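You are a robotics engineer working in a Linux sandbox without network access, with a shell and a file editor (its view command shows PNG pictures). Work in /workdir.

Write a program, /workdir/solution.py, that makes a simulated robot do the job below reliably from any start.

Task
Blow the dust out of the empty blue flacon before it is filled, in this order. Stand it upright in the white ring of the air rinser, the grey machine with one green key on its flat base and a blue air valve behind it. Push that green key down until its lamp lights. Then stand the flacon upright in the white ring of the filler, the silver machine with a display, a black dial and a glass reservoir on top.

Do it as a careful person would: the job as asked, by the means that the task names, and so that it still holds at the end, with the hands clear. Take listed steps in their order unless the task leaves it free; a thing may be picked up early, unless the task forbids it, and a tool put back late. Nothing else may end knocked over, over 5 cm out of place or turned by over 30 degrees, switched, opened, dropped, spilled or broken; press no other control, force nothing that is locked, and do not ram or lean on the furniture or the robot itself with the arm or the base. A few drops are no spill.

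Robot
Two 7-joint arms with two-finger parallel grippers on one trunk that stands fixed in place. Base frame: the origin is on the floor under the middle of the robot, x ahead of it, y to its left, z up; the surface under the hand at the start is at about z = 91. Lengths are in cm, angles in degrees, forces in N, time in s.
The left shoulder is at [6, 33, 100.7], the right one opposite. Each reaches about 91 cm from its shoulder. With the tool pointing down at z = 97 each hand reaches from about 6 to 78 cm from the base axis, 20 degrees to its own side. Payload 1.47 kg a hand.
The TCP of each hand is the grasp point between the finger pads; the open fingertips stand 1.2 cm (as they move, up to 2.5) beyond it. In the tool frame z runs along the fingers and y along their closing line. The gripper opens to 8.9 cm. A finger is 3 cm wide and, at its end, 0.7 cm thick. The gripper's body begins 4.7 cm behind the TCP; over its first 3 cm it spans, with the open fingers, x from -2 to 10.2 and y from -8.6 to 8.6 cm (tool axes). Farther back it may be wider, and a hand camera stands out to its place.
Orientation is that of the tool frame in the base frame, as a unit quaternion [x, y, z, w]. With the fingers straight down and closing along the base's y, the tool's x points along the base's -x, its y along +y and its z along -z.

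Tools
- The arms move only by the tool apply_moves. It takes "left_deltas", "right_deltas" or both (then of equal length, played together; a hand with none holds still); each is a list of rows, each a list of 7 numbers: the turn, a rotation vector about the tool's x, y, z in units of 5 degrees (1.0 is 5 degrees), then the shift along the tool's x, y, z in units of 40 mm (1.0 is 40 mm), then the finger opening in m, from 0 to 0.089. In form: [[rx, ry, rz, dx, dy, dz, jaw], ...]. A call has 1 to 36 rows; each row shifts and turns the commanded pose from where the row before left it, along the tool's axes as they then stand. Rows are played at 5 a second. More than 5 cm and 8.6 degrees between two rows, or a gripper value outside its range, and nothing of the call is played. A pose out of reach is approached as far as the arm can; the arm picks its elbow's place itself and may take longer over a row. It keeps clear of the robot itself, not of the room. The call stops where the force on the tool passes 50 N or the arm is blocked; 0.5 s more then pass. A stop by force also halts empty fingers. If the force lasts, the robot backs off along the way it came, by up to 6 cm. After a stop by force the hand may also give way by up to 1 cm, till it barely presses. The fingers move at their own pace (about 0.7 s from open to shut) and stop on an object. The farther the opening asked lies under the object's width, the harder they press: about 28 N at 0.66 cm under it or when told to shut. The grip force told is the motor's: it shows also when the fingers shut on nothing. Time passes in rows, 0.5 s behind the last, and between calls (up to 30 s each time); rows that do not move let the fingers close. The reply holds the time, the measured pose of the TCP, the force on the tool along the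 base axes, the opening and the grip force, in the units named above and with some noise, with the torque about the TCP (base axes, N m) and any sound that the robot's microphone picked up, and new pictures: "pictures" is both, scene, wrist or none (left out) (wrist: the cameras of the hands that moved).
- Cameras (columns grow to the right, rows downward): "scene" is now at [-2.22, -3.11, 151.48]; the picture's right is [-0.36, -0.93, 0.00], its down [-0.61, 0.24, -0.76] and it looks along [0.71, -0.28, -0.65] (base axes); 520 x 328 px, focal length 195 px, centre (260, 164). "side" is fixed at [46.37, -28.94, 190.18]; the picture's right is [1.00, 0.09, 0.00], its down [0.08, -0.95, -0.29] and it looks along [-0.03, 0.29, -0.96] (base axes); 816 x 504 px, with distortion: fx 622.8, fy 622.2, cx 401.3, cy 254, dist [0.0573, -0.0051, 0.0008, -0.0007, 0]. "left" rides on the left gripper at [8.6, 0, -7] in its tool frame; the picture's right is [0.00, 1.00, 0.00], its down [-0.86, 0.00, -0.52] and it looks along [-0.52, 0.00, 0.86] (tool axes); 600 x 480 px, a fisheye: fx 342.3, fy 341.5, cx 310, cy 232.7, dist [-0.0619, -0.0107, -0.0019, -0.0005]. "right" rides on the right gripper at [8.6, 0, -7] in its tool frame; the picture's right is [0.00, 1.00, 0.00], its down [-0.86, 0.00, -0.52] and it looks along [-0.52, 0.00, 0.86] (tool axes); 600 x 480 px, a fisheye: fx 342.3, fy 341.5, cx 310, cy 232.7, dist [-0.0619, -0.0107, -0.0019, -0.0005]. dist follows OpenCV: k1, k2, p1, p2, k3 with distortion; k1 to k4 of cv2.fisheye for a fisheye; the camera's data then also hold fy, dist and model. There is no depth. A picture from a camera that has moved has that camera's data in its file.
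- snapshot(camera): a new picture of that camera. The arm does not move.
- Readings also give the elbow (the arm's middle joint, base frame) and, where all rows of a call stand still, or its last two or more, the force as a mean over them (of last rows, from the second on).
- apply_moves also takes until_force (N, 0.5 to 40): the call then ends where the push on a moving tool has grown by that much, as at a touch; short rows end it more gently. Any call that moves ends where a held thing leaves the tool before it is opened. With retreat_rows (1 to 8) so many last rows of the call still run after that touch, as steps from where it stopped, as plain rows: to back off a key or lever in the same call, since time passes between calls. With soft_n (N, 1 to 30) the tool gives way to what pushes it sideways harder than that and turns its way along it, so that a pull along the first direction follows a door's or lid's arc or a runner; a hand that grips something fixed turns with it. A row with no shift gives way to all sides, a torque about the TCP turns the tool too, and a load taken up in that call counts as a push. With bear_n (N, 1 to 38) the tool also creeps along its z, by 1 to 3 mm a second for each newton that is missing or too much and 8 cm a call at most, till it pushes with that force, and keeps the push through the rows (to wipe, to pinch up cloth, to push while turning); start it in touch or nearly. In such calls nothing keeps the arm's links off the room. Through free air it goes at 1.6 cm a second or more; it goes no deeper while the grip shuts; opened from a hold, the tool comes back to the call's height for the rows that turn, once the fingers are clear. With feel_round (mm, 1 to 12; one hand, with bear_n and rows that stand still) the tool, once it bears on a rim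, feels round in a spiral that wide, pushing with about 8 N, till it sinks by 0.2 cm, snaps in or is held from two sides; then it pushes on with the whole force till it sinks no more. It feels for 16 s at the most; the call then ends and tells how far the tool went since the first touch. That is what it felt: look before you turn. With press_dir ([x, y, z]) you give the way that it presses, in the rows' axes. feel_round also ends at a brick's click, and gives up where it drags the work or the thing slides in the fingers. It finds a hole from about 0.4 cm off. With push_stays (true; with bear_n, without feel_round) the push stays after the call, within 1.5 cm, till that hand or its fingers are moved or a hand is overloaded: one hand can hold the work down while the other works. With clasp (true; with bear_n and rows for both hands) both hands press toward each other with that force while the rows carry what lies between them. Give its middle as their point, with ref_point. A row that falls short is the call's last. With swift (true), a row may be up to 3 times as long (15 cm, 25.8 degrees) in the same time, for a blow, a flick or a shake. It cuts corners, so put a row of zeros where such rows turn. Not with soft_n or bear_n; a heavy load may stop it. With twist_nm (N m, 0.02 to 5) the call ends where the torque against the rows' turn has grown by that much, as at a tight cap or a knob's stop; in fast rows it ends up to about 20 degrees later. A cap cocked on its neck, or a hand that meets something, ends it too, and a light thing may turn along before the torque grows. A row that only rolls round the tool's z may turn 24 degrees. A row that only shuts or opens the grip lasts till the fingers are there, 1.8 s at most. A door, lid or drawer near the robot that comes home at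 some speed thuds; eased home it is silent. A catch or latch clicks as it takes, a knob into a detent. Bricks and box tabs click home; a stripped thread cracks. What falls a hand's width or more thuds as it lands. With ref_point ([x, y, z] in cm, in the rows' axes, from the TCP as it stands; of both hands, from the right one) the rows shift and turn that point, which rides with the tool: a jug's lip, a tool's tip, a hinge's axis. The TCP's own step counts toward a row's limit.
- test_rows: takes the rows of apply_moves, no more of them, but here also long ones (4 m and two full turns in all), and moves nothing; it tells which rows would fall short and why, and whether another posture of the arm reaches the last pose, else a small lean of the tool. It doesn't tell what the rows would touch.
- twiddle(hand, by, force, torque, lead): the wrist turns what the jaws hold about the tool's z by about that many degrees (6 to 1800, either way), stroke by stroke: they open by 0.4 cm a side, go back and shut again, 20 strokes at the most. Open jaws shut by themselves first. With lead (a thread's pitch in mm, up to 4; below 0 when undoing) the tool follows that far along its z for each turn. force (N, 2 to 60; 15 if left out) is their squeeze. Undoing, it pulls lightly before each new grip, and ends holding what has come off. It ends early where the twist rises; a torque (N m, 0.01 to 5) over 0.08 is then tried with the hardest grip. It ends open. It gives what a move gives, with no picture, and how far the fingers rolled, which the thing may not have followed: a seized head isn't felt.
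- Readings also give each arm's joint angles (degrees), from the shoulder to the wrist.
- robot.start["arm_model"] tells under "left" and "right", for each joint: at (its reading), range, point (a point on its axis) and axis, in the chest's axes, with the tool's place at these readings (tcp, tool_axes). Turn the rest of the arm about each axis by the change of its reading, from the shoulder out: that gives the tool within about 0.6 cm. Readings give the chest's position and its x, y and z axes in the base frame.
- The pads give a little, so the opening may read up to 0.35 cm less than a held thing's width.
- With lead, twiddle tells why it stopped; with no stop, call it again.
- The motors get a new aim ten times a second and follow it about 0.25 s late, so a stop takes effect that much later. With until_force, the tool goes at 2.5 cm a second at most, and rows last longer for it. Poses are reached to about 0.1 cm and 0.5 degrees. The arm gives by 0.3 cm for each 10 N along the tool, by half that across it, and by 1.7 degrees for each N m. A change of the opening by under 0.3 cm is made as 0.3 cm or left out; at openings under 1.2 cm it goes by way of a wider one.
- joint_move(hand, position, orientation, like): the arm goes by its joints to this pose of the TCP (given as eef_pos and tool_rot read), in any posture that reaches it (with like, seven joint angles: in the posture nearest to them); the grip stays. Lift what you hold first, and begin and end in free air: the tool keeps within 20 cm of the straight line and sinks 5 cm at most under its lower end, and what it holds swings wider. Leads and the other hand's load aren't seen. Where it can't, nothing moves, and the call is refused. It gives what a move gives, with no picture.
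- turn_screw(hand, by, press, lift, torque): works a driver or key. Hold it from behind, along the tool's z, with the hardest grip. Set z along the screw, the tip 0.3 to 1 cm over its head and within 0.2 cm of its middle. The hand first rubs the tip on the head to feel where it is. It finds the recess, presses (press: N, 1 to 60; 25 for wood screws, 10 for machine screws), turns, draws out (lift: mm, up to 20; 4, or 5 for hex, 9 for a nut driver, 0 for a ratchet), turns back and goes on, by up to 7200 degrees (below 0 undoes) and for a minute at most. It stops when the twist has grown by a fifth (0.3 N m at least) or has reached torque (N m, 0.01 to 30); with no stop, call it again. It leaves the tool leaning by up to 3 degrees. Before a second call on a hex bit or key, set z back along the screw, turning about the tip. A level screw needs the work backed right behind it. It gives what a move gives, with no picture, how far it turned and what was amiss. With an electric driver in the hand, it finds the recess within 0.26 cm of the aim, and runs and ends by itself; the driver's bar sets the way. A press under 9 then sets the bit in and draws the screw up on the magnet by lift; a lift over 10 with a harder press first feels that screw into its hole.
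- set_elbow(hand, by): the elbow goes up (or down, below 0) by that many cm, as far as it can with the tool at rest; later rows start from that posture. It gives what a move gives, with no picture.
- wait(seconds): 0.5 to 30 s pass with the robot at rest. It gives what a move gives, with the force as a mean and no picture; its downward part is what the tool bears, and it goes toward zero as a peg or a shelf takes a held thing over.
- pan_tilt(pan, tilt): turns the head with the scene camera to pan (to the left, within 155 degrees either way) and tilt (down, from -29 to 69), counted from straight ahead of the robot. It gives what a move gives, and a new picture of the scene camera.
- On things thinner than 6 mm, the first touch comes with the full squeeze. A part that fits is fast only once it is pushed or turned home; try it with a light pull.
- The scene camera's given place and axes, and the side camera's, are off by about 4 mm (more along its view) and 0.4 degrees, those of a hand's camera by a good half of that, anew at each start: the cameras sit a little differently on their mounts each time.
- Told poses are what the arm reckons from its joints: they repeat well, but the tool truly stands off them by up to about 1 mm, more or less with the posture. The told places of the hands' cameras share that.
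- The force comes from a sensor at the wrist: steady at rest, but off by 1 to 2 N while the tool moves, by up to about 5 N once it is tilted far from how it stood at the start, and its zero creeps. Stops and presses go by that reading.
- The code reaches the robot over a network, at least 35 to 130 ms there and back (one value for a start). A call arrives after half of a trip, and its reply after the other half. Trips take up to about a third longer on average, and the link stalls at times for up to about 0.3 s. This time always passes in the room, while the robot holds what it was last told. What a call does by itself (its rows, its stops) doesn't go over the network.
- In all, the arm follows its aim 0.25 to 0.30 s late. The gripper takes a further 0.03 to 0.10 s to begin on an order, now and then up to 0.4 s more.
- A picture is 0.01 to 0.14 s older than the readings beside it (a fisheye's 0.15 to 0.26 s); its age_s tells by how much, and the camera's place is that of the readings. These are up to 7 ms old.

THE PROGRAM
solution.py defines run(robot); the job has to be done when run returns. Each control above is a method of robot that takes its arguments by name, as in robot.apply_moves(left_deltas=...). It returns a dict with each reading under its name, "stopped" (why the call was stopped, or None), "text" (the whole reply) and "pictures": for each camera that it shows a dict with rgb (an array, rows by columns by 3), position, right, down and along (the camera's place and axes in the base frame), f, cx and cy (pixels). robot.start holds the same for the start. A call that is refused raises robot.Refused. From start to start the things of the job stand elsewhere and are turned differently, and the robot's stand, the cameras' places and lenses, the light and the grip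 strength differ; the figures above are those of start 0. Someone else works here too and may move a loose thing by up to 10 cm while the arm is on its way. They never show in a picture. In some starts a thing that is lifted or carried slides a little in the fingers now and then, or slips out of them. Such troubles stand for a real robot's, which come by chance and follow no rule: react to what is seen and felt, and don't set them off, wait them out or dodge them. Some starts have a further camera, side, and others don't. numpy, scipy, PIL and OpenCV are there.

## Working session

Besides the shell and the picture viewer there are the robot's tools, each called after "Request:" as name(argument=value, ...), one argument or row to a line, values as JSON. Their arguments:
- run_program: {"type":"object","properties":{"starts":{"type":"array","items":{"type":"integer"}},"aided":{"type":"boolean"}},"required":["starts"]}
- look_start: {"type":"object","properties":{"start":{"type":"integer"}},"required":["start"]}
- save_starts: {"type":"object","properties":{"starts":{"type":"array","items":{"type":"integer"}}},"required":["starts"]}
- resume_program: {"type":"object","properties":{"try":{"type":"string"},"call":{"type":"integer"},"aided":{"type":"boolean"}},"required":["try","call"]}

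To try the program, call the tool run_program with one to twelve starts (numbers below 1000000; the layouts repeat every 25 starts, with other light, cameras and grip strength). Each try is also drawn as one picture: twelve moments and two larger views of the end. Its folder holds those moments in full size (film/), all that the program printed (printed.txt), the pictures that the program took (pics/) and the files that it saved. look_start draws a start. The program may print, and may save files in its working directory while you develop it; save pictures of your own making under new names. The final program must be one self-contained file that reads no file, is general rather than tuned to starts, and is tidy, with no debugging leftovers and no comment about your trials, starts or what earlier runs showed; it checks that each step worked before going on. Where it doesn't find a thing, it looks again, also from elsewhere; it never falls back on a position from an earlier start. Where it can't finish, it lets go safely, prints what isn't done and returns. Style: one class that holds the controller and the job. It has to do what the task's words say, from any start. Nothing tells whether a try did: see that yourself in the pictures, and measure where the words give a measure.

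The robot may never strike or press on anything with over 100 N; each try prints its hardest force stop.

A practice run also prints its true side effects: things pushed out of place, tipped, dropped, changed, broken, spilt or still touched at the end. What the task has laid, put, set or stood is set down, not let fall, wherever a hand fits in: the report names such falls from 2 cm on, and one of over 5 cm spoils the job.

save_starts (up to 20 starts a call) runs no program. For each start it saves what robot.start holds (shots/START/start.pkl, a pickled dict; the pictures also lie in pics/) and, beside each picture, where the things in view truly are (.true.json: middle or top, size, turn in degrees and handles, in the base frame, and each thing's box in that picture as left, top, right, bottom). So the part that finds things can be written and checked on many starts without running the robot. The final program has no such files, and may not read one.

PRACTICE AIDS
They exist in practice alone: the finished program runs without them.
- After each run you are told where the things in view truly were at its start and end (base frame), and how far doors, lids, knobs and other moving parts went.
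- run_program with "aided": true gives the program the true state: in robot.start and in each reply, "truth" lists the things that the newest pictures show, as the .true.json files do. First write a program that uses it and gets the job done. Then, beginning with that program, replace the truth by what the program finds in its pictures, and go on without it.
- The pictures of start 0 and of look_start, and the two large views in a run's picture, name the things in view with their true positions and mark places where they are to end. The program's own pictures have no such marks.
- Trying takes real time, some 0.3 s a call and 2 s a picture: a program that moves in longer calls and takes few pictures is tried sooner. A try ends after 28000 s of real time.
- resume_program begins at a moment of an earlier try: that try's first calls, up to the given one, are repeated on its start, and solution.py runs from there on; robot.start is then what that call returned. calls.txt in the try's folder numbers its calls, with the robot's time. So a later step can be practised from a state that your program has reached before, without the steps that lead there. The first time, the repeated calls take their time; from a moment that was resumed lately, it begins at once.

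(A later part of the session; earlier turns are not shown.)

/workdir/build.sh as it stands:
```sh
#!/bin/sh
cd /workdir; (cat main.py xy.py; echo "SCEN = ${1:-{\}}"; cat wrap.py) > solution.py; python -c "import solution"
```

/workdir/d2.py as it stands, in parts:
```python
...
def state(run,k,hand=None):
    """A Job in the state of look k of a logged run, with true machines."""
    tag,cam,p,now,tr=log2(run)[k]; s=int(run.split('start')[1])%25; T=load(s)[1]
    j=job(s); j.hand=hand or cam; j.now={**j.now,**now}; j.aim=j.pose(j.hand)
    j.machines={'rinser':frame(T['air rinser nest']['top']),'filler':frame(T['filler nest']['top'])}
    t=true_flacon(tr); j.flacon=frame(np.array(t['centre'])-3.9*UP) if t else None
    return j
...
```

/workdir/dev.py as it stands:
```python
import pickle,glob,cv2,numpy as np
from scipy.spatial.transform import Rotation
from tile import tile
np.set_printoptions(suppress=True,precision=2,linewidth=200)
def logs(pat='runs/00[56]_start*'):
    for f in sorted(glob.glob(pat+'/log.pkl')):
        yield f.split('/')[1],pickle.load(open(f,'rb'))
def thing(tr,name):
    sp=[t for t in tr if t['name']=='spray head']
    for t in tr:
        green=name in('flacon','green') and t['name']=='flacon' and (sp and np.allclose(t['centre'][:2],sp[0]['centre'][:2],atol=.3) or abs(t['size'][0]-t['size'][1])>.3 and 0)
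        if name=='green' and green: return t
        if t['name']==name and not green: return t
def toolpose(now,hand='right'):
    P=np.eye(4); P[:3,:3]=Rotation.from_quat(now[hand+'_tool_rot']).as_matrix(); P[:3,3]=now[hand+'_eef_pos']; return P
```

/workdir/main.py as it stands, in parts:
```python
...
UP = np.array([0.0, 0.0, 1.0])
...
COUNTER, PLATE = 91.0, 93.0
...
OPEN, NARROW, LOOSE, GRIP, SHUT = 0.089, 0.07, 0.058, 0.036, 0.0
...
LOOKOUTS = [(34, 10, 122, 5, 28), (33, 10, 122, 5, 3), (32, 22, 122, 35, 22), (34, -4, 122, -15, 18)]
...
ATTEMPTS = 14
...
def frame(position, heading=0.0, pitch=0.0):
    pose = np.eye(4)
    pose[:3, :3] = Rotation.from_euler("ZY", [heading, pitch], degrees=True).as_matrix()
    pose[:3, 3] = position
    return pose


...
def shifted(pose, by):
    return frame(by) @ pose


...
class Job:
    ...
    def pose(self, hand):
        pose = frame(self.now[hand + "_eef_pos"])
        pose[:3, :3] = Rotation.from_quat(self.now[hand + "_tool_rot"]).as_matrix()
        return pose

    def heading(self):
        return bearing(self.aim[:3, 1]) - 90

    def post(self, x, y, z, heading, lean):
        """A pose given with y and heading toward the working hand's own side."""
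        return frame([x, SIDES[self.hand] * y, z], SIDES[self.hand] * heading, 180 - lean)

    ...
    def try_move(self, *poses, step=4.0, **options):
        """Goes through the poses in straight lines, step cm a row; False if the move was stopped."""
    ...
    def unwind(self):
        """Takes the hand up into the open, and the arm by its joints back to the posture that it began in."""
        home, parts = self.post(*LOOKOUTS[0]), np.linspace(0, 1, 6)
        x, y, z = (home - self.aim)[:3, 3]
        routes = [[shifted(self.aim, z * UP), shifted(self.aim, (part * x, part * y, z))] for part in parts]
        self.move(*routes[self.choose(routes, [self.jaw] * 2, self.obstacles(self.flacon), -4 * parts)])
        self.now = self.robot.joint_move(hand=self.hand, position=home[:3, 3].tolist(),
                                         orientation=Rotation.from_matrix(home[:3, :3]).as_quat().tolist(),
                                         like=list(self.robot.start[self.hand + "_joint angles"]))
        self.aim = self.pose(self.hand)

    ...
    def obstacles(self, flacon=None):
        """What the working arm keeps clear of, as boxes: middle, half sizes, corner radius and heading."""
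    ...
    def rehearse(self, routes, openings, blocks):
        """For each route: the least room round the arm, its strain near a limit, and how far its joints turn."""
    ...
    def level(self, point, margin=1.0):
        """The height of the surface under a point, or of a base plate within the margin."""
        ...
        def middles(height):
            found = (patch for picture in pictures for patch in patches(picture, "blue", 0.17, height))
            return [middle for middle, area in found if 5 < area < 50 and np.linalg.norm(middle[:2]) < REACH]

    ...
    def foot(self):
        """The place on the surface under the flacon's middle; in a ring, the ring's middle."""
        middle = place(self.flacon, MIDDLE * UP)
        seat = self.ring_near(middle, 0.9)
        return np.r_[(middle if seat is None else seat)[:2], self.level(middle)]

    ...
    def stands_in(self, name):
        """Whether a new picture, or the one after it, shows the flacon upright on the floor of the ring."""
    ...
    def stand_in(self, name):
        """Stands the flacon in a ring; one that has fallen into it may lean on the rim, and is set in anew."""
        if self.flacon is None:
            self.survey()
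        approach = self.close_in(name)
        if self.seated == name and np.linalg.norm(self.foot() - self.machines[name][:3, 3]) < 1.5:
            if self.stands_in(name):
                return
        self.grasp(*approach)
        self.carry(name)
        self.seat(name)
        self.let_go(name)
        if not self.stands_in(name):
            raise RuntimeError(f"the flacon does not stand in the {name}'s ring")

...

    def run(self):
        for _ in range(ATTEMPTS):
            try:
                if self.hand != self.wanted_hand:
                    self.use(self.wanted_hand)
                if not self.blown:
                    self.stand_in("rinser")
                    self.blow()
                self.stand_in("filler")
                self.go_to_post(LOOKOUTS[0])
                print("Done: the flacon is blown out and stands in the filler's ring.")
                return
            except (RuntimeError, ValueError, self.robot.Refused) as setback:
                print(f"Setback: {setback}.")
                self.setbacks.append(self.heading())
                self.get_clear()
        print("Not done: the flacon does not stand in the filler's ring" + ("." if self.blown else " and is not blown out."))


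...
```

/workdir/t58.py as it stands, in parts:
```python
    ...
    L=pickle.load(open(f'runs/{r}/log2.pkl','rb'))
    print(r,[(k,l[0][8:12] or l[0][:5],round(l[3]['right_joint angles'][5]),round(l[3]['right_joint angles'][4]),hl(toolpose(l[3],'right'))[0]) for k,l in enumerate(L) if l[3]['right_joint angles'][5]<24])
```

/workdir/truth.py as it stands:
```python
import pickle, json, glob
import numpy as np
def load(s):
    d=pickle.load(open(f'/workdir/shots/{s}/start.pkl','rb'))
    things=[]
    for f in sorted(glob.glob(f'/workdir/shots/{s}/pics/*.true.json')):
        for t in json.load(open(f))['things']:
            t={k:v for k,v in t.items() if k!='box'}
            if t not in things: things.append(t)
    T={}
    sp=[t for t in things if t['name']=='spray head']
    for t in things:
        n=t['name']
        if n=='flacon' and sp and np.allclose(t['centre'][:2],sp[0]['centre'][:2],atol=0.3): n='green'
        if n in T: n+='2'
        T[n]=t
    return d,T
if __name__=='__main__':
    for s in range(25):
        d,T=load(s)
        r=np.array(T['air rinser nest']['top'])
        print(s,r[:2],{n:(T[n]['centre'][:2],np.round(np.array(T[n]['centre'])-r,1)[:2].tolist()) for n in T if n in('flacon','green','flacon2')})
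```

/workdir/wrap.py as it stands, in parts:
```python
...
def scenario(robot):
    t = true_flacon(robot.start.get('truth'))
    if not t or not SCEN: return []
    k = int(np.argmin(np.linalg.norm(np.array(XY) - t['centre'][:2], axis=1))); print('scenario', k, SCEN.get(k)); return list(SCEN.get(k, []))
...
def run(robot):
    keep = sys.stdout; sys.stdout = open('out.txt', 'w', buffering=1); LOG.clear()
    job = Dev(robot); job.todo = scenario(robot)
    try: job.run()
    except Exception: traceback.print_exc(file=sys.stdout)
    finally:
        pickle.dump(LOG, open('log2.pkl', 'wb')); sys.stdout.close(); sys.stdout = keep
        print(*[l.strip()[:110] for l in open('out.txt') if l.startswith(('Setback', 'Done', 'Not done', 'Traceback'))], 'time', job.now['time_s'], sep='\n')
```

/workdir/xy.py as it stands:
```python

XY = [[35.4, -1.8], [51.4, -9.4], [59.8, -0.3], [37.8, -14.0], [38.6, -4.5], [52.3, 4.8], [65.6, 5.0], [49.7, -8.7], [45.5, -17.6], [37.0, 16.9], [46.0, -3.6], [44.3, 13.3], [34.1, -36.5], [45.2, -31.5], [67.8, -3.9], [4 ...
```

Request:
resume_program(
  try="025_start2",
  call=66,
  aided=true,
)

```text
start 2: the program ran to its end; ended at 171 s after 29 calls; force stops 0; side effects: flacon tipped; picture: runs/027_start2/film.png
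truly, at the start (base frame, cm): flacon middle [59.8, -0.3, 94.9], turned -108.0 degrees; air rinser nest top [72.0, 23.0, 93.0], turned -90.0 degrees; blow key of the air rinser middle [66.5, 16.4, 93.4], slid to -0.0 (shut 0.0, open 0.3); filler nest top [72.0, -18.0, 93.0], turned -90.0 degrees; dose dial of the flacon filler middle [67.9, -27.8, 97.2], turned to 0.0 degrees (shut 0.0, open 120.0); polishing cloth middle [52.7, 39.3, 91.1], its own corners [[61.0, 30.4, 91.1], [61.5, 47.1, 91.2], [44.8, 47.8, 91.1], [44.3, 31.1, 91.2]], 100% lying open; power switch of the flacon filler middle [71.6, -36.0, 105.9], turned to -0.0 degrees (shut 0.0, open 50.0)
truly, at the end (base frame, cm): flacon middle [53.7, 3.4, 93.1], turned -41.0 degrees; air rinser nest top [72.0, 23.0, 93.0], turned -90.0 degrees; blow key of the air rinser middle [66.5, 16.4, 93.4], slid to -0.0 (shut 0.0, open 0.3); filler nest top [72.0, -18.0, 93.0], turned -90.0 degrees; dose dial of the flacon filler middle [67.9, -27.8, 97.2], turned to 0.0 degrees (shut 0.0, open 120.0); top left bottling bench drawer middle [67.7, 18.6, 78.7], slid to 0.0 (shut 0.0, open 47.5); air valve of the air rinser middle [85.8, 23.0, 113.5], turned to 90.0 degrees (shut 0.0, open 90.0); polishing cloth middle [52.7, 39.3, 91.1], its own corners [[61.0, 30.4, 91.1], [61.5, 47.1, 91.2], [44.8, 47.8, 91.1], [44.3, 31.1, 91.2]], 100% lying open; fill key of the flacon filler middle [68.6, -35.5, 95.8], slid to -0.0 (shut 0.0, open 0.3); power switch of the flacon filler middle [71.6, -36.0, 105.9], turned to -0.0 degrees (shut 0.0, open 50.0)
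truly, parts that move: blow key of the air rinser slides from 0 (shut) to 3 (open) mm: -0 at the start, -0 to -0 on the way, -0 at the end; dose dial of the flacon filler turns from 0 (shut) to 120 (open) degrees: 0 at the start, 0 to 0 on the way, 0 at the end; power switch of the flacon filler turns from 0 (shut) to 50 (open) degrees: -0 at the start, -0 to -0 on the way, -0 at the end; top left bottling bench drawer slides from 0 (shut) to 475 (open) mm: 0 at the start, 0 to 0 on the way, 0 at the end; air valve of the air rinser turns from 0 (shut) to 90 (open) degrees: 90 at the start, 90 to 90 on the way, 90 at the end; fill key of the flacon filler slides from 0 (shut) to 3 (open) mm: -0 at the start, -0 to -0 on the way, -0 at the end
Setback: the arm finds no free way.
Setback: the arm finds no free way.
Setback: the arm finds no free way.
Setback: the arm finds no free way.
Setback: the arm finds no free way.
Setback: the arm finds no free way.
Setback: the arm finds no free way.
Setback: the arm finds no free way.
Setback: the arm finds no free way.
Setback: the arm finds no free way.
Setback: the arm finds no free way.
Setback: the arm finds no free way.
Setback: the arm finds no free way.
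Setback: the arm finds no free way.
Not done: the flacon does not stand in the filler's ring and is not blown out.
time
171.3
```

```bash
cd /workdir && cp main.py solution.py; grep -n joint_move runs/027_start2/calls.txt; grep "set_upright\|Setback\|INJECT\|stop\|no way\|stands_in" runs/027_start2/out.txt | cut -c1-150
```

```text
   no way unwind -5.0
Setback: the arm finds no free way.
   no way unwind -5.0
Setback: the arm finds no free way.
   no way unwind -5.0
Setback: the arm finds no free way.
   no way unwind -5.0
Setback: the arm finds no free way.
   no way unwind -5.0
Setback: the arm finds no free way.
   no way unwind -5.0
Setback: the arm finds no free way.
   no way unwind -5.0
Setback: the arm finds no free way.
   no way unwind -5.0
Setback: the arm finds no free way.
   no way unwind -5.0
Setback: the arm finds no free way.
   no way unwind -5.0
Setback: the arm finds no free way.
   no way unwind -5.0
Setback: the arm finds no free way.
   no way unwind -5.0
Setback: the arm finds no free way.
   no way unwind -5.0
Setback: the arm finds no free way.
   no way unwind -5.0
Setback: the arm finds no free way.
```

```bash
cd /workdir && cat > t60.py <<'E'
from d2 import *
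np.set_printoptions(suppress=True,precision=1,linewidth=200)
for run,k,f in (('025_start2',24,'026_start2'),('022_start23',16,'023_start23')):
    j=state(run,k); s=pickle.load(open(f'runs/{f}/stuck.pkl','rb')); j.now={**j.now,**s}; j.aim=j.pose('right'); j.flacon=None
    home=j.post(*LOOKOUTS[0]); x,y,z=(home-j.aim)[:3,3]; parts=np.linspace(0,1,6)
    print(j.rehearse([[shifted(j.aim,(p*x,p*y,z))] for p in parts],[OPEN],j.obstacles())[:2])
    print(j.rehearse([[shifted(j.aim,(p*x,p*y,p*z))] for p in parts],[OPEN],j.obstacles())[:2])
    print(j.rehearse([[shifted(j.aim,(0,0,p*z))] for p in parts],[OPEN],j.obstacles())[:2])
    print([j.rehearse([[shifted(j.aim,(0,0,p*z))]],[OPEN],j.obstacles())[0] for p in parts])
E
python t60.py
```

```text
(array([-5. , 11.2, 11.4, 11.4, -5. , -5. ]), array([1.2, 0.8, 0. , 0.8, 1.1, 1.1]))
(array([11.3, 11.3, 11.4, 11.4, -5. , -5. ]), array([0. , 0. , 0.2, 1. , 1.1, 1.1]))
(array([11.3, 11.2, 11.1, 11. , 10.9, -5. ]), array([0. , 0. , 0.2, 0.7, 1.2, 1.2]))
[array([11.3]), array([11.2]), array([11.1]), array([11.]), array([10.9]), array([-5.])]
(array([10.9, 11.8, 11.9, 12. , -5. , -5. ]), array([1.2, 0.3, 0.6, 0.9, 1.1, 1.1]))
(array([11.8, 11.8, 11.9, 12. , 12.1, -5. ]), array([0. , 0.1, 0.5, 0.9, 1.1, 1.1]))
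(array([11.8, 11.7, 11.6, 11.4, 11.2, 10.9]), array([0. , 0. , 0. , 0.2, 0.6, 1.2]))
[array([11.8]), array([11.7]), array([11.6]), array([11.4]), array([11.2]), array([10.9])]
```

```bash
cd /workdir && cat > ed7.py <<'E'
s=open('main.py').read()
def rep(a,b):
    global s
    assert s.count(a)==1,(s.count(a),a); s=s.replace(a,b)
rep("routes = [[shifted(self.aim, z * UP), shifted(self.aim, (part * x, part * y, z))] for part in parts]","routes = [[shifted(self.aim, (part * x, part * y, z))] for part in parts]")
rep("[self.jaw] * 2, self.obstacles(self.flacon), -4 * parts)","[self.jaw], self.obstacles(self.flacon), -4 * parts)")
open('main.py','w').write(s)
E
python ed7.py; ./build.sh "{}"; python - <<'E'
import pickle
s=open('/workdir/solution.py').read()
m=pickle.load(open('/workdir/shots/2/start.pkl','rb'))
s=s.replace("job.todo = scenario(robot)","job.todo = [('filler',0.3,0,1.0)]; job.now = dict(job.now); robot.start['right_joint angles'] = %r"%list(m['right_joint angles']))
open('/workdir/solution.py','w').write(s)
E
```

```text
(no output)
```

Request:
resume_program(
  try="025_start2",
  call=66,
  aided=true,
)

```text
start 2: the program ran to its end; ended at 618 s after 214 calls; force stops 0; side effects: none; picture: runs/028_start2/film.png
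truly, at the start (base frame, cm): flacon middle [59.8, -0.3, 94.9], turned -108.0 degrees; air rinser nest top [72.0, 23.0, 93.0], turned -90.0 degrees; blow key of the air rinser middle [66.5, 16.4, 93.4], slid to -0.0 (shut 0.0, open 0.3); filler nest top [72.0, -18.0, 93.0], turned -90.0 degrees; dose dial of the flacon filler middle [67.9, -27.8, 97.2], turned to 0.0 degrees (shut 0.0, open 120.0); polishing cloth middle [52.7, 39.3, 91.1], its own corners [[61.0, 30.4, 91.1], [61.5, 47.1, 91.2], [44.8, 47.8, 91.1], [44.3, 31.1, 91.2]], 100% lying open; power switch of the flacon filler middle [71.6, -36.0, 105.9], turned to -0.0 degrees (shut 0.0, open 50.0)
truly, at the end (base frame, cm): flacon middle [72.1, -17.9, 96.9], turned 140.0 degrees; air rinser nest top [72.0, 23.0, 93.0], turned -90.0 degrees; blow key of the air rinser middle [66.5, 16.4, 93.4], slid to -0.0 (shut 0.0, open 0.3); filler nest top [72.0, -18.0, 93.0], turned -90.0 degrees; polishing cloth middle [52.7, 39.3, 91.1], its own corners [[61.0, 30.4, 91.1], [61.5, 47.1, 91.2], [44.8, 47.8, 91.1], [44.3, 31.1, 91.2]], 100% lying open
truly, parts that move: blow key of the air rinser slides from 0 (shut) to 3 (open) mm: -0 at the start, -0 to 3 on the way, -0 at the end; dose dial of the flacon filler turns from 0 (shut) to 120 (open) degrees: 0 at the start, 0 to 0 on the way, 0 at the end; power switch of the flacon filler turns from 0 (shut) to 50 (open) degrees: -0 at the start, -0 to -0 on the way, -0 at the end; top left bottling bench drawer slides from 0 (shut) to 475 (open) mm: 0 at the start, 0 to 0 on the way, 0 at the end; air valve of the air rinser turns from 0 (shut) to 90 (open) degrees: 90 at the start, 90 to 90 on the way, 90 at the end; fill key of the flacon filler slides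 from 0 (shut) to 3 (open) mm: -0 at the start, -0 to -0 on the way, -0 at the end; second left bottling bench drawer slides from 0 (shut) to 475 (open) mm: 0 at the start, 0 to 0 on the way, 0 at the end
Setback: the flacon has slid in the fingers.
Setback: injected.
Setback: the arm finds no free way.
Setback: the arm finds no free way.
Done: the flacon is blown out and stands in the filler's ring.
time
618.1
```

```bash
cd /workdir && cp main.py solution.py; cp main.py main_v8.py; grep -n joint_move runs/028_start2/calls.txt; grep "set_upright\|Setback\|INJECT\|stop\|no way\|stands_in" runs/028_start2/out.txt | uniq | cut -c1-150 | head -30
```

```text
69:69 144.4 s joint_move
223:223 495.2 s joint_move
   set_upright #2/328 room 0.7 strain 0.2 travel 7.2 (-130, -37) (0, 56)
   stop stopped in row 24 (right hand): the force on the tool change [0.2, 0.5, 0.5] []
   stop stopped in row 15 (right hand): the force on the tool change [-0.3, 0.2, 0.7] []
 20 254.6 stands_in        q0.71 op8.87 at [71.7  23.33 93.33] rel [ 11.19   0.07 -12.72] ax [-1.  -0.6] err [-0.37  0.31  0.33] tilt 0
 22 258.4 stands_in        q0.73 op0.00 at [71.72 23.2  93.33] rel [10.34  4.94 -8.33] ax [-0.8 -0.5] err [-0.39  0.16  0.33] tilt 0
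   stop None [-1.0, -1.1, 4.6] ['heard: click']
 25 267.0 stands_in        q0.72 op0.00 at [71.77 23.26 93.34] rel [10.38  4.99 -8.43] ax [-0.2 -0.5] err [-0.29  0.2   0.34] tilt 0
Setback: the flacon has slid in the fingers.
   stop stopped in row 26 (right hand): the force on the tool change [0.3, 0.0, 0.6] []
INJECT ('filler', 0.3, 0, 1.0)
Setback: injected.
   set_upright #69/354 room 0.3 strain 0.9 travel 4.7 (-45, 37) (-85, 18)
   stop stopped in row 23 (right hand): the force on the tool change [0.0, -0.3, 0.1] []
   no way unwind -5.0
Setback: the arm finds no free way.
   set_upright #264/506 room 0.9 strain 0.1 travel 6.9 (92, 0) (-95, -2)
   stop stopped in row 26 (left hand): the force on the tool changed [-0.7, 1.1, 0.0] []
   set_upright #4/304 room 0.4 strain 0.0 travel 5.5 (85, -37) (0, 55)
   stop stopped in row 24 (left hand): the force on the tool changed [-0.7, 0.1, -0.3] []
   no way plan -5.0
Setback: the arm finds no free way.
   stop stopped in row 11 (right hand): the force on the tool change [-0.8, -0.4, -0.2] []
 78 615.0 stands_in        q0.59 op8.87 at [ 72.03 -17.61  92.94] rel [ 11.38   0.09 -13.15] ax [ 0.8 -0.9] err [-0.11  0.19 -0.06] tilt 0
```

```bash
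cd /workdir && awk 'length>120{print FILENAME":"NR": "length": "$0}' main.py; python -m pyflakes main.py 2>&1 | head; python - <<'E'
import ast,re
s=open('main.py').read(); t=ast.parse(s)
names=[n.name for n in ast.walk(t) if isinstance(n,ast.FunctionDef)]+[x.id for n in t.body if isinstance(n,ast.Assign) for g in n.targets for x in ast.walk(g) if isinstance(x,ast.Name)]
print('unused',[n for n in names if len(re.findall(r'\b'+n+r'\b',s))<2]); print(len(s.split('\n')))
print(re.findall(r'.*(?:open\(|truth|pickle|trial run|start \d).*',s))
E
```

```text
main.py:572: 122:         upright = [middle for level in (COUNTER, PLATE) for middle in middles(level + 3.5) if self.level(middle) == level]
main.py:591: 122:             if 2 < area < 30 and self.level(middle) == self.level(middle + ray * (PLATE - middle[2]) / ray[2]) == COUNTER:
main.py:762: 121:         arrived = self.try_move(righted @ np.linalg.inv(frame(self.flacon[:3, 3], self.heading())) @ self.aim, **options)
main.py:977: 125:         print("Not done: the flacon does not stand in the filler's ring" + ("." if self.blown else " and is not blown out."))
python3.13: No module named pyflakes
unused ['__init__']
982
[]
```

```bash
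cd /workdir && cat > ed8.py <<'E'
s=open('main.py').read()
def rep(a,b):
    global s
    assert s.count(a)==1,(s.count(a),a); s=s.replace(a,b)
rep('''        upright = [middle for level in (COUNTER, PLATE) for middle in middles(level + 3.5) if self.level(middle) == level]
''','''        upright = [middle for level in (COUNTER, PLATE) for middle in middles(level + 3.5)
                   if self.level(middle) == level]
''')
rep('''            if 2 < area < 30 and self.level(middle) == self.level(middle + ray * (PLATE - middle[2]) / ray[2]) == COUNTER:
''','''            behind = middle + ray * (PLATE - middle[2]) / ray[2]
            if 2 < area < 30 and self.level(middle) == self.level(behind) == COUNTER:
''')
rep('''        arrived = self.try_move(righted @ np.linalg.inv(frame(self.flacon[:3, 3], self.heading())) @ self.aim, **options)
''','''        present = frame(self.flacon[:3, 3], self.heading())
        arrived = self.try_move(righted @ np.linalg.inv(present) @ self.aim, **options)
''')
rep('''        print("Not done: the flacon does not stand in the filler's ring" + ("." if self.blown else " and is not blown out."))
''','''        if not self.blown:
            print("Not done: the flacon is not blown out.")
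        print("Not done: the flacon is not confirmed to stand in the filler's ring.")
''')
rep('''        if self.seated == name and np.linalg.norm(self.foot() - self.machines[name][:3, 3]) < 1.5:
            if self.stands_in(name):
                return
''','''        at_ring = np.linalg.norm(self.foot() - self.machines[name][:3, 3]) < 1.5
        if self.seated == name and at_ring and self.stands_in(name):
            return
''')
rep('''    def run(self):
        for _ in range(ATTEMPTS):''','''    def run(self):
        """Does the steps in order; after a setback, it gets clear, looks anew and takes up the step that is due."""
        for _ in range(ATTEMPTS):''')
open('main.py','w').write(s)
E
python ed8.py; cp main.py solution.py; cp main.py main_v9.py; python -c "import solution"; awk 'length>120' solution.py | wc -l; diff main_v7.py main.py | grep -c '^[<>]'
```

```text
0
120
```

Request:
run_program(
  starts=[41,42,43,44,45,46],
)

```text
start 41: the program ran to its end; ended at 116 s after 88 calls; force stops 0; side effects: none; picture: runs/029_start41/film.png
truly, at the start (base frame, cm): flacon middle [42.0, 14.1, 94.9], turned -169.0 degrees; air rinser nest top [57.0, 28.0, 93.0], turned -90.0 degrees; blow key of the air rinser middle [51.5, 21.4, 93.4], slid to -0.0 (shut 0.0, open 0.3); filler nest top [57.0, -13.0, 93.0], turned -90.0 degrees; dose dial of the flacon filler middle [52.9, -22.8, 97.2], turned to 0.0 degrees (shut 0.0, open 120.0); spray head middle [38.0, -29.6, 99.4], turned 90.0 degrees; power switch of the flacon filler middle [56.6, -31.0, 105.9], turned to -0.0 degrees (shut 0.0, open 50.0); flacon middle [38.0, -29.6, 94.9], turned 90.0 degrees; polishing cloth middle [37.7, 44.2, 91.1], its own corners [[46.0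, 35.4, 91.1], [46.6, 52.1, 91.2], [29.9, 52.8, 91.1], [29.3, 36.1, 91.2]], 100% lying open; fill key of the flacon filler middle [53.6, -30.5, 95.8], slid to -0.0 (shut 0.0, open 0.3); air valve of the air rinser middle [70.8, 28.0, 113.5], turned to 90.0 degrees (shut 0.0, open 90.0)
truly, at the end (base frame, cm): flacon middle [56.8, -13.0, 96.9], turned -177.0 degrees; air rinser nest top [57.0, 28.0, 93.0], turned -90.0 degrees; blow key of the air rinser middle [51.5, 21.4, 93.4], slid to -0.0 (shut 0.0, open 0.3); filler nest top [57.0, -13.0, 93.0], turned -90.0 degrees; spray head middle [38.0, -29.6, 99.4], turned 90.0 degrees; dose dial of the flacon filler middle [52.9, -22.8, 97.2], turned to 0.0 degrees (shut 0.0, open 120.0); flacon middle [38.0, -29.6, 94.9], turned 90.0 degrees; power switch of the flacon filler middle [56.6, -31.0, 105.9], turned to -0.0 degrees (shut 0.0, open 50.0); polishing cloth middle [37.7, 44.2, 91.1], its own corners [[46.0, 35.4, 91.1], [46.6, 52.1, 91.2], [29.9, 52.8, 91.1], [29.3, 36.1, 91.2]], 100% lying open; fill key of the flacon filler middle [53.6, -30.5, 95.8], slid to -0.0 (shut 0.0, open 0.3)
truly, parts that move: blow key of the air rinser slides from 0 (shut) to 3 (open) mm: -0 at the start, -0 to 3 on the way, -0 at the end; dose dial of the flacon filler turns from 0 (shut) to 120 (open) degrees: 0 at the start, 0 to 0 on the way, 0 at the end; power switch of the flacon filler turns from 0 (shut) to 50 (open) degrees: -0 at the start, -0 to -0 on the way, -0 at the end; fill key of the flacon filler slides from 0 (shut) to 3 (open) mm: -0 at the start, -0 to -0 on the way, -0 at the end; air valve of the air rinser turns from 0 (shut) to 90 (open) degrees: 90 at the start, 90 to 90 on the way, 90 at the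 end; top left bottling bench drawer slides from 0 (shut) to 475 (open) mm: 0 at the start, 0 to 0 on the way, 0 at the end; second left bottling bench drawer slides from 0 (shut) to 475 (open) mm: 0 at the start, 0 to 0 on the way, 0 at the end
Done: the flacon is blown out and stands in the filler's ring.

start 42: the program ran to its end; ended at 114 s after 88 calls; force stops 0; side effects: none; picture: runs/029_start42/film.png
truly, at the start (base frame, cm): flacon middle [53.0, 6.5, 94.9], turned -93.0 degrees; air rinser nest top [67.0, 18.0, 93.0], turned -90.0 degrees; blow key of the air rinser middle [61.5, 11.4, 93.4], slid to -0.0 (shut 0.0, open 0.3); filler nest top [67.0, -23.0, 93.0], turned -90.0 degrees; spray head middle [48.0, -39.5, 99.4], turned 90.0 degrees; polishing cloth middle [47.7, 34.2, 91.1], its own corners [[56.0, 25.4, 91.1], [56.6, 42.1, 91.2], [39.9, 42.8, 91.1], [39.3, 26.1, 91.2]], 100% lying open; flacon middle [48.0, -39.5, 94.9], turned 90.0 degrees; dose dial of the flacon filler middle [62.9, -32.8, 97.2], turned to 0.0 degrees (shut 0.0, open 120.0); power switch of the flacon filler middle [66.6, -41.0, 105.9], turned to -0.0 degrees (shut 0.0, open 50.0)
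truly, at the end (base frame, cm): flacon middle [66.9, -22.9, 96.9], turned -111.0 degrees; air rinser nest top [67.0, 18.0, 93.0], turned -90.0 degrees; blow key of the air rinser middle [61.5, 11.4, 93.4], slid to -0.0 (shut 0.0, open 0.3); filler nest top [67.0, -23.0, 93.0], turned -90.0 degrees; spray head middle [48.0, -39.5, 99.4], turned 90.0 degrees; polishing cloth middle [47.7, 34.2, 91.1], its own corners [[56.0, 25.4, 91.1], [56.6, 42.1, 91.2], [39.9, 42.8, 91.1], [39.3, 26.1, 91.2]], 100% lying open; flacon middle [48.0, -39.5, 94.9], turned 90.0 degrees; dose dial of the flacon filler middle [62.9, -32.8, 97.2], turned to 0.0 degrees (shut 0.0, open 120.0)
truly, parts that move: blow key of the air rinser slides from 0 (shut) to 3 (open) mm: -0 at the start, -0 to 3 on the way, -0 at the end; dose dial of the flacon filler turns from 0 (shut) to 120 (open) degrees: 0 at the start, 0 to 0 on the way, 0 at the end; power switch of the flacon filler turns from 0 (shut) to 50 (open) degrees: -0 at the start, -0 to -0 on the way, -0 at the end; air valve of the air rinser turns from 0 (shut) to 90 (open) degrees: 90 at the start, 90 to 90 on the way, 90 at the end; top left bottling bench drawer slides from 0 (shut) to 475 (open) mm: 0 at the start, 0 to 0 on the way, 0 at the end; second left bottling bench drawer slides from 0 (shut) to 475 (open) mm: 0 at the start, 0 to 0 on the way, 0 at the end; fill key of the flacon filler slides from 0 (shut) to 3 (open) mm: -0 at the start, -0 to -0 on the way, -0 at the end
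Done: the flacon is blown out and stands in the filler's ring.

start 43: the program ran to its end; ended at 120 s after 90 calls; force stops 0; side effects: none; picture: runs/029_start43/film.png
truly, at the start (base frame, cm): flacon middle [54.3, -2.0, 94.9], turned -39.0 degrees; air rinser nest top [67.0, 18.0, 93.0], turned -90.0 degrees; blow key of the air rinser middle [61.5, 11.4, 93.4], slid to -0.0 (shut 0.0, open 0.3); filler nest top [67.0, -23.0, 93.0], turned -90.0 degrees; polishing cloth middle [47.7, 34.2, 91.1], its own corners [[56.0, 25.4, 91.1], [56.6, 42.1, 91.2], [39.9, 42.8, 91.1], [39.3, 26.1, 91.2]], 100% lying open; dose dial of the flacon filler middle [62.9, -32.8, 97.2], turned to 0.0 degrees (shut 0.0, open 120.0); power switch of the flacon filler middle [66.6, -41.0, 105.9], turned to -0.0 degrees (shut 0.0, open 50.0)
truly, at the end (base frame, cm): flacon middle [67.1, -23.1, 96.9], turned -42.0 degrees; air rinser nest top [67.0, 18.0, 93.0], turned -90.0 degrees; blow key of the air rinser middle [61.5, 11.4, 93.4], slid to -0.0 (shut 0.0, open 0.3); filler nest top [67.0, -23.0, 93.0], turned -90.0 degrees; polishing cloth middle [47.7, 34.2, 91.1], its own corners [[56.0, 25.4, 91.1], [56.6, 42.1, 91.2], [39.9, 42.8, 91.1], [39.3, 26.1, 91.2]], 100% lying open; dose dial of the flacon filler middle [62.9, -32.8, 97.2], turned to 0.0 degrees (shut 0.0, open 120.0)
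truly, parts that move: blow key of the air rinser slides from 0 (shut) to 3 (open) mm: -0 at the start, -0 to 3 on the way, -0 at the end; dose dial of the flacon filler turns from 0 (shut) to 120 (open) degrees: 0 at the start, 0 to 0 on the way, 0 at the end; power switch of the flacon filler turns from 0 (shut) to 50 (open) degrees: -0 at the start, -0 to -0 on the way, -0 at the end; air valve of the air rinser turns from 0 (shut) to 90 (open) degrees: 90 at the start, 90 to 90 on the way, 90 at the end; top left bottling bench drawer slides from 0 (shut) to 475 (open) mm: 0 at the start, 0 to 0 on the way, 0 at the end; second left bottling bench drawer slides from 0 (shut) to 475 (open) mm: 0 at the start, 0 to 0 on the way, 0 at the end; fill key of the flacon filler slides from 0 (shut) to 3 (open) mm: -0 at the start, -0 to -0 on the way, -0 at the end
Done: the flacon is blown out and stands in the filler's ring.

start 44: the program ran to its end; ended at 121 s after 86 calls; force stops 0; side effects: none; picture: runs/029_start44/film.png
truly, at the start (base frame, cm): flacon middle [39.5, -14.9, 94.9], turned -36.0 degrees; air rinser nest top [52.0, 23.0, 93.0], turned -90.0 degrees; blow key of the air rinser middle [46.5, 16.4, 93.4], slid to -0.0 (shut 0.0, open 0.3); filler nest top [52.0, -18.0, 93.0], turned -90.0 degrees; dose dial of the flacon filler middle [47.9, -27.8, 97.2], turned to 0.0 degrees (shut 0.0, open 120.0); power switch of the flacon filler middle [51.6, -36.0, 105.9], turned to -0.0 degrees (shut 0.0, open 50.0); air valve of the air rinser middle [65.8, 23.0, 113.5], turned to 90.0 degrees (shut 0.0, open 90.0); fill key of the flacon filler middle [48.6, -35.5, 95.8], slid to -0.0 (shut 0.0, open 0.3); polishing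 cloth middle [32.7, 39.3, 91.1], its own corners [[41.0, 30.4, 91.1], [41.5, 47.1, 91.2], [24.8, 47.8, 91.1], [24.3, 31.1, 91.2]], 100% lying open
truly, at the end (base frame, cm): flacon middle [52.1, -18.0, 96.9], turned -52.0 degrees; air rinser nest top [52.0, 23.0, 93.0], turned -90.0 degrees; blow key of the air rinser middle [46.5, 16.4, 93.4], slid to -0.0 (shut 0.0, open 0.3); filler nest top [52.0, -18.0, 93.0], turned -90.0 degrees; dose dial of the flacon filler middle [47.9, -27.8, 97.2], turned to 0.0 degrees (shut 0.0, open 120.0); polishing cloth middle [32.7, 39.3, 91.1], its own corners [[41.0, 30.4, 91.1], [41.5, 47.1, 91.2], [24.8, 47.8, 91.1], [24.3, 31.1, 91.2]], 100% lying open; power switch of the flacon filler middle [51.6, -36.0, 105.9], turned to -0.0 degrees (shut 0.0, open 50.0); fill key of the flacon filler middle [48.6, -35.5, 95.8], slid to -0.0 (shut 0.0, open 0.3)
truly, parts that move: blow key of the air rinser slides from 0 (shut) to 3 (open) mm: -0 at the start, -0 to 2.6 on the way, -0 at the end; dose dial of the flacon filler turns from 0 (shut) to 120 (open) degrees: 0 at the start, 0 to 0 on the way, 0 at the end; power switch of the flacon filler turns from 0 (shut) to 50 (open) degrees: -0 at the start, -0 to -0 on the way, -0 at the end; air valve of the air rinser turns from 0 (shut) to 90 (open) degrees: 90 at the start, 90 to 90 on the way, 90 at the end; fill key of the flacon filler slides from 0 (shut) to 3 (open) mm: -0 at the start, -0 to -0 on the way, -0 at the end; top left bottling bench drawer slides from 0 (shut) to 475 (open) mm: 0 at the start, 0 to 0 on the way, 0 at the end; second left bottling bench drawer slides from 0 (shut) to 475 (open) mm: 0 at the start, 0 to 0 on the way, 0 at the end
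Done: the flacon is blown out and stands in the filler's ring.

start 45: the program ran to its end; ended at 134 s after 97 calls; force stops 0; side effects: none; picture: runs/029_start45/film.png
truly, at the start (base frame, cm): flacon middle [31.2, -12.2, 94.9], turned -168.0 degrees; air rinser nest top [57.0, 23.0, 93.0], turned -90.0 degrees; blow key of the air rinser middle [51.5, 16.4, 93.4], slid to -0.0 (shut 0.0, open 0.3); filler nest top [57.0, -18.0, 93.0], turned -90.0 degrees; polishing cloth middle [37.7, 39.3, 91.1], its own corners [[46.0, 30.4, 91.1], [46.5, 47.1, 91.2], [29.8, 47.8, 91.1], [29.3, 31.1, 91.2]], 100% lying open; air valve of the air rinser middle [70.8, 23.0, 113.5], turned to 90.0 degrees (shut 0.0, open 90.0); dose dial of the flacon filler middle [52.9, -27.8, 97.2], turned to 0.0 degrees (shut 0.0, open 120.0); power switch of the flacon filler middle [56.6, -36.0, 105.9], turned to -0.0 degrees (shut 0.0, open 50.0)
truly, at the end (base frame, cm): flacon middle [56.9, -18.0, 96.9], turned -173.0 degrees; air rinser nest top [57.0, 23.0, 93.0], turned -90.0 degrees; blow key of the air rinser middle [51.5, 16.4, 93.4], slid to -0.0 (shut 0.0, open 0.3); filler nest top [57.0, -18.0, 93.0], turned -90.0 degrees; dose dial of the flacon filler middle [52.9, -27.8, 97.2], turned to 0.0 degrees (shut 0.0, open 120.0); polishing cloth middle [37.7, 39.3, 91.1], its own corners [[46.0, 30.4, 91.1], [46.5, 47.1, 91.2], [29.8, 47.8, 91.1], [29.3, 31.1, 91.2]], 100% lying open; power switch of the flacon filler middle [56.6, -36.0, 105.9], turned to -0.0 degrees (shut 0.0, open 50.0); fill key of the flacon filler middle [53.6, -35.5, 95.8], slid to -0.0 (shut 0.0, open 0.3)
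truly, parts that move: blow key of the air rinser slides from 0 (shut) to 3 (open) mm: -0 at the start, -0 to 3 on the way, -0 at the end; air valve of the air rinser turns from 0 (shut) to 90 (open) degrees: 90 at the start, 90 to 90 on the way, 90 at the end; dose dial of the flacon filler turns from 0 (shut) to 120 (open) degrees: 0 at the start, 0 to 0 on the way, 0 at the end; power switch of the flacon filler turns from 0 (shut) to 50 (open) degrees: -0 at the start, -0 to -0 on the way, -0 at the end; fill key of the flacon filler slides from 0 (shut) to 3 (open) mm: -0 at the start, -0 to -0 on the way, -0 at the end; top left bottling bench drawer slides from 0 (shut) to 475 (open) mm: 0 at the start, 0 to 0 on the way, 0 at the end; second left bottling bench drawer slides from 0 (shut) to 475 (open) mm: 0 at the start, 0 to 0 on the way, 0 at the end
Setback: the flacon is not where it was.
Done: the flacon is blown out and stands in the filler's ring.

start 46: the program ran to its end; ended at 120 s after 86 calls; force stops 0; side effects: none; picture: runs/029_start46/film.png
truly, at the start (base frame, cm): flacon middle [48.9, -8.8, 94.9], turned 93.0 degrees; air rinser nest top [62.0, 23.0, 93.0], turned -90.0 degrees; blow key of the air rinser middle [56.5, 16.4, 93.4], slid to -0.0 (shut 0.0, open 0.3); filler nest top [62.0, -18.0, 93.0], turned -90.0 degrees; dose dial of the flacon filler middle [57.9, -27.8, 97.2], turned to 0.0 degrees (shut 0.0, open 120.0); power switch of the flacon filler middle [61.6, -36.0, 105.9], turned to -0.0 degrees (shut 0.0, open 50.0); polishing cloth middle [42.7, 39.2, 91.1], its own corners [[51.0, 30.4, 91.1], [51.6, 47.1, 91.2], [34.9, 47.8, 91.1], [34.3, 31.1, 91.2]], 100% lying open; fill key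 of the flacon filler middle [58.6, -35.5, 95.8], slid to -0.0 (shut 0.0, open 0.3); air valve of the air rinser middle [75.8, 23.0, 113.5], turned to 90.0 degrees (shut 0.0, open 90.0)
truly, at the end (base frame, cm): flacon middle [62.0, -18.1, 96.9], turned 113.0 degrees; air rinser nest top [62.0, 23.0, 93.0], turned -90.0 degrees; blow key of the air rinser middle [56.5, 16.4, 93.4], slid to -0.0 (shut 0.0, open 0.3); filler nest top [62.0, -18.0, 93.0], turned -90.0 degrees; dose dial of the flacon filler middle [57.9, -27.8, 97.2], turned to 0.0 degrees (shut 0.0, open 120.0); polishing cloth middle [42.7, 39.2, 91.1], its own corners [[51.0, 30.4, 91.1], [51.6, 47.1, 91.2], [34.9, 47.8, 91.1], [34.3, 31.1, 91.2]], 100% lying open; power switch of the flacon filler middle [61.6, -36.0, 105.9], turned to -0.0 degrees (shut 0.0, open 50.0); fill key of the flacon filler middle [58.6, -35.5, 95.8], slid to -0.0 (shut 0.0, open 0.3)
truly, parts that move: blow key of the air rinser slides from 0 (shut) to 3 (open) mm: -0 at the start, -0 to 3 on the way, -0 at the end; dose dial of the flacon filler turns from 0 (shut) to 120 (open) degrees: 0 at the start, 0 to 0 on the way, 0 at the end; power switch of the flacon filler turns from 0 (shut) to 50 (open) degrees: -0 at the start, -0 to -0 on the way, -0 at the end; fill key of the flacon filler slides from 0 (shut) to 3 (open) mm: -0 at the start, -0 to -0 on the way, -0 at the end; air valve of the air rinser turns from 0 (shut) to 90 (open) degrees: 90 at the start, 90 to 90 on the way, 90 at the end; top left bottling bench drawer slides from 0 (shut) to 475 (open) mm: 0 at the start, 0 to 0 on the way, 0 at the end; second left bottling bench drawer slides from 0 (shut) to 475 (open) mm: 0 at the start, 0 to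 0 on the way, 0 at the end
Done: the flacon is blown out and stands in the filler's ring.
```

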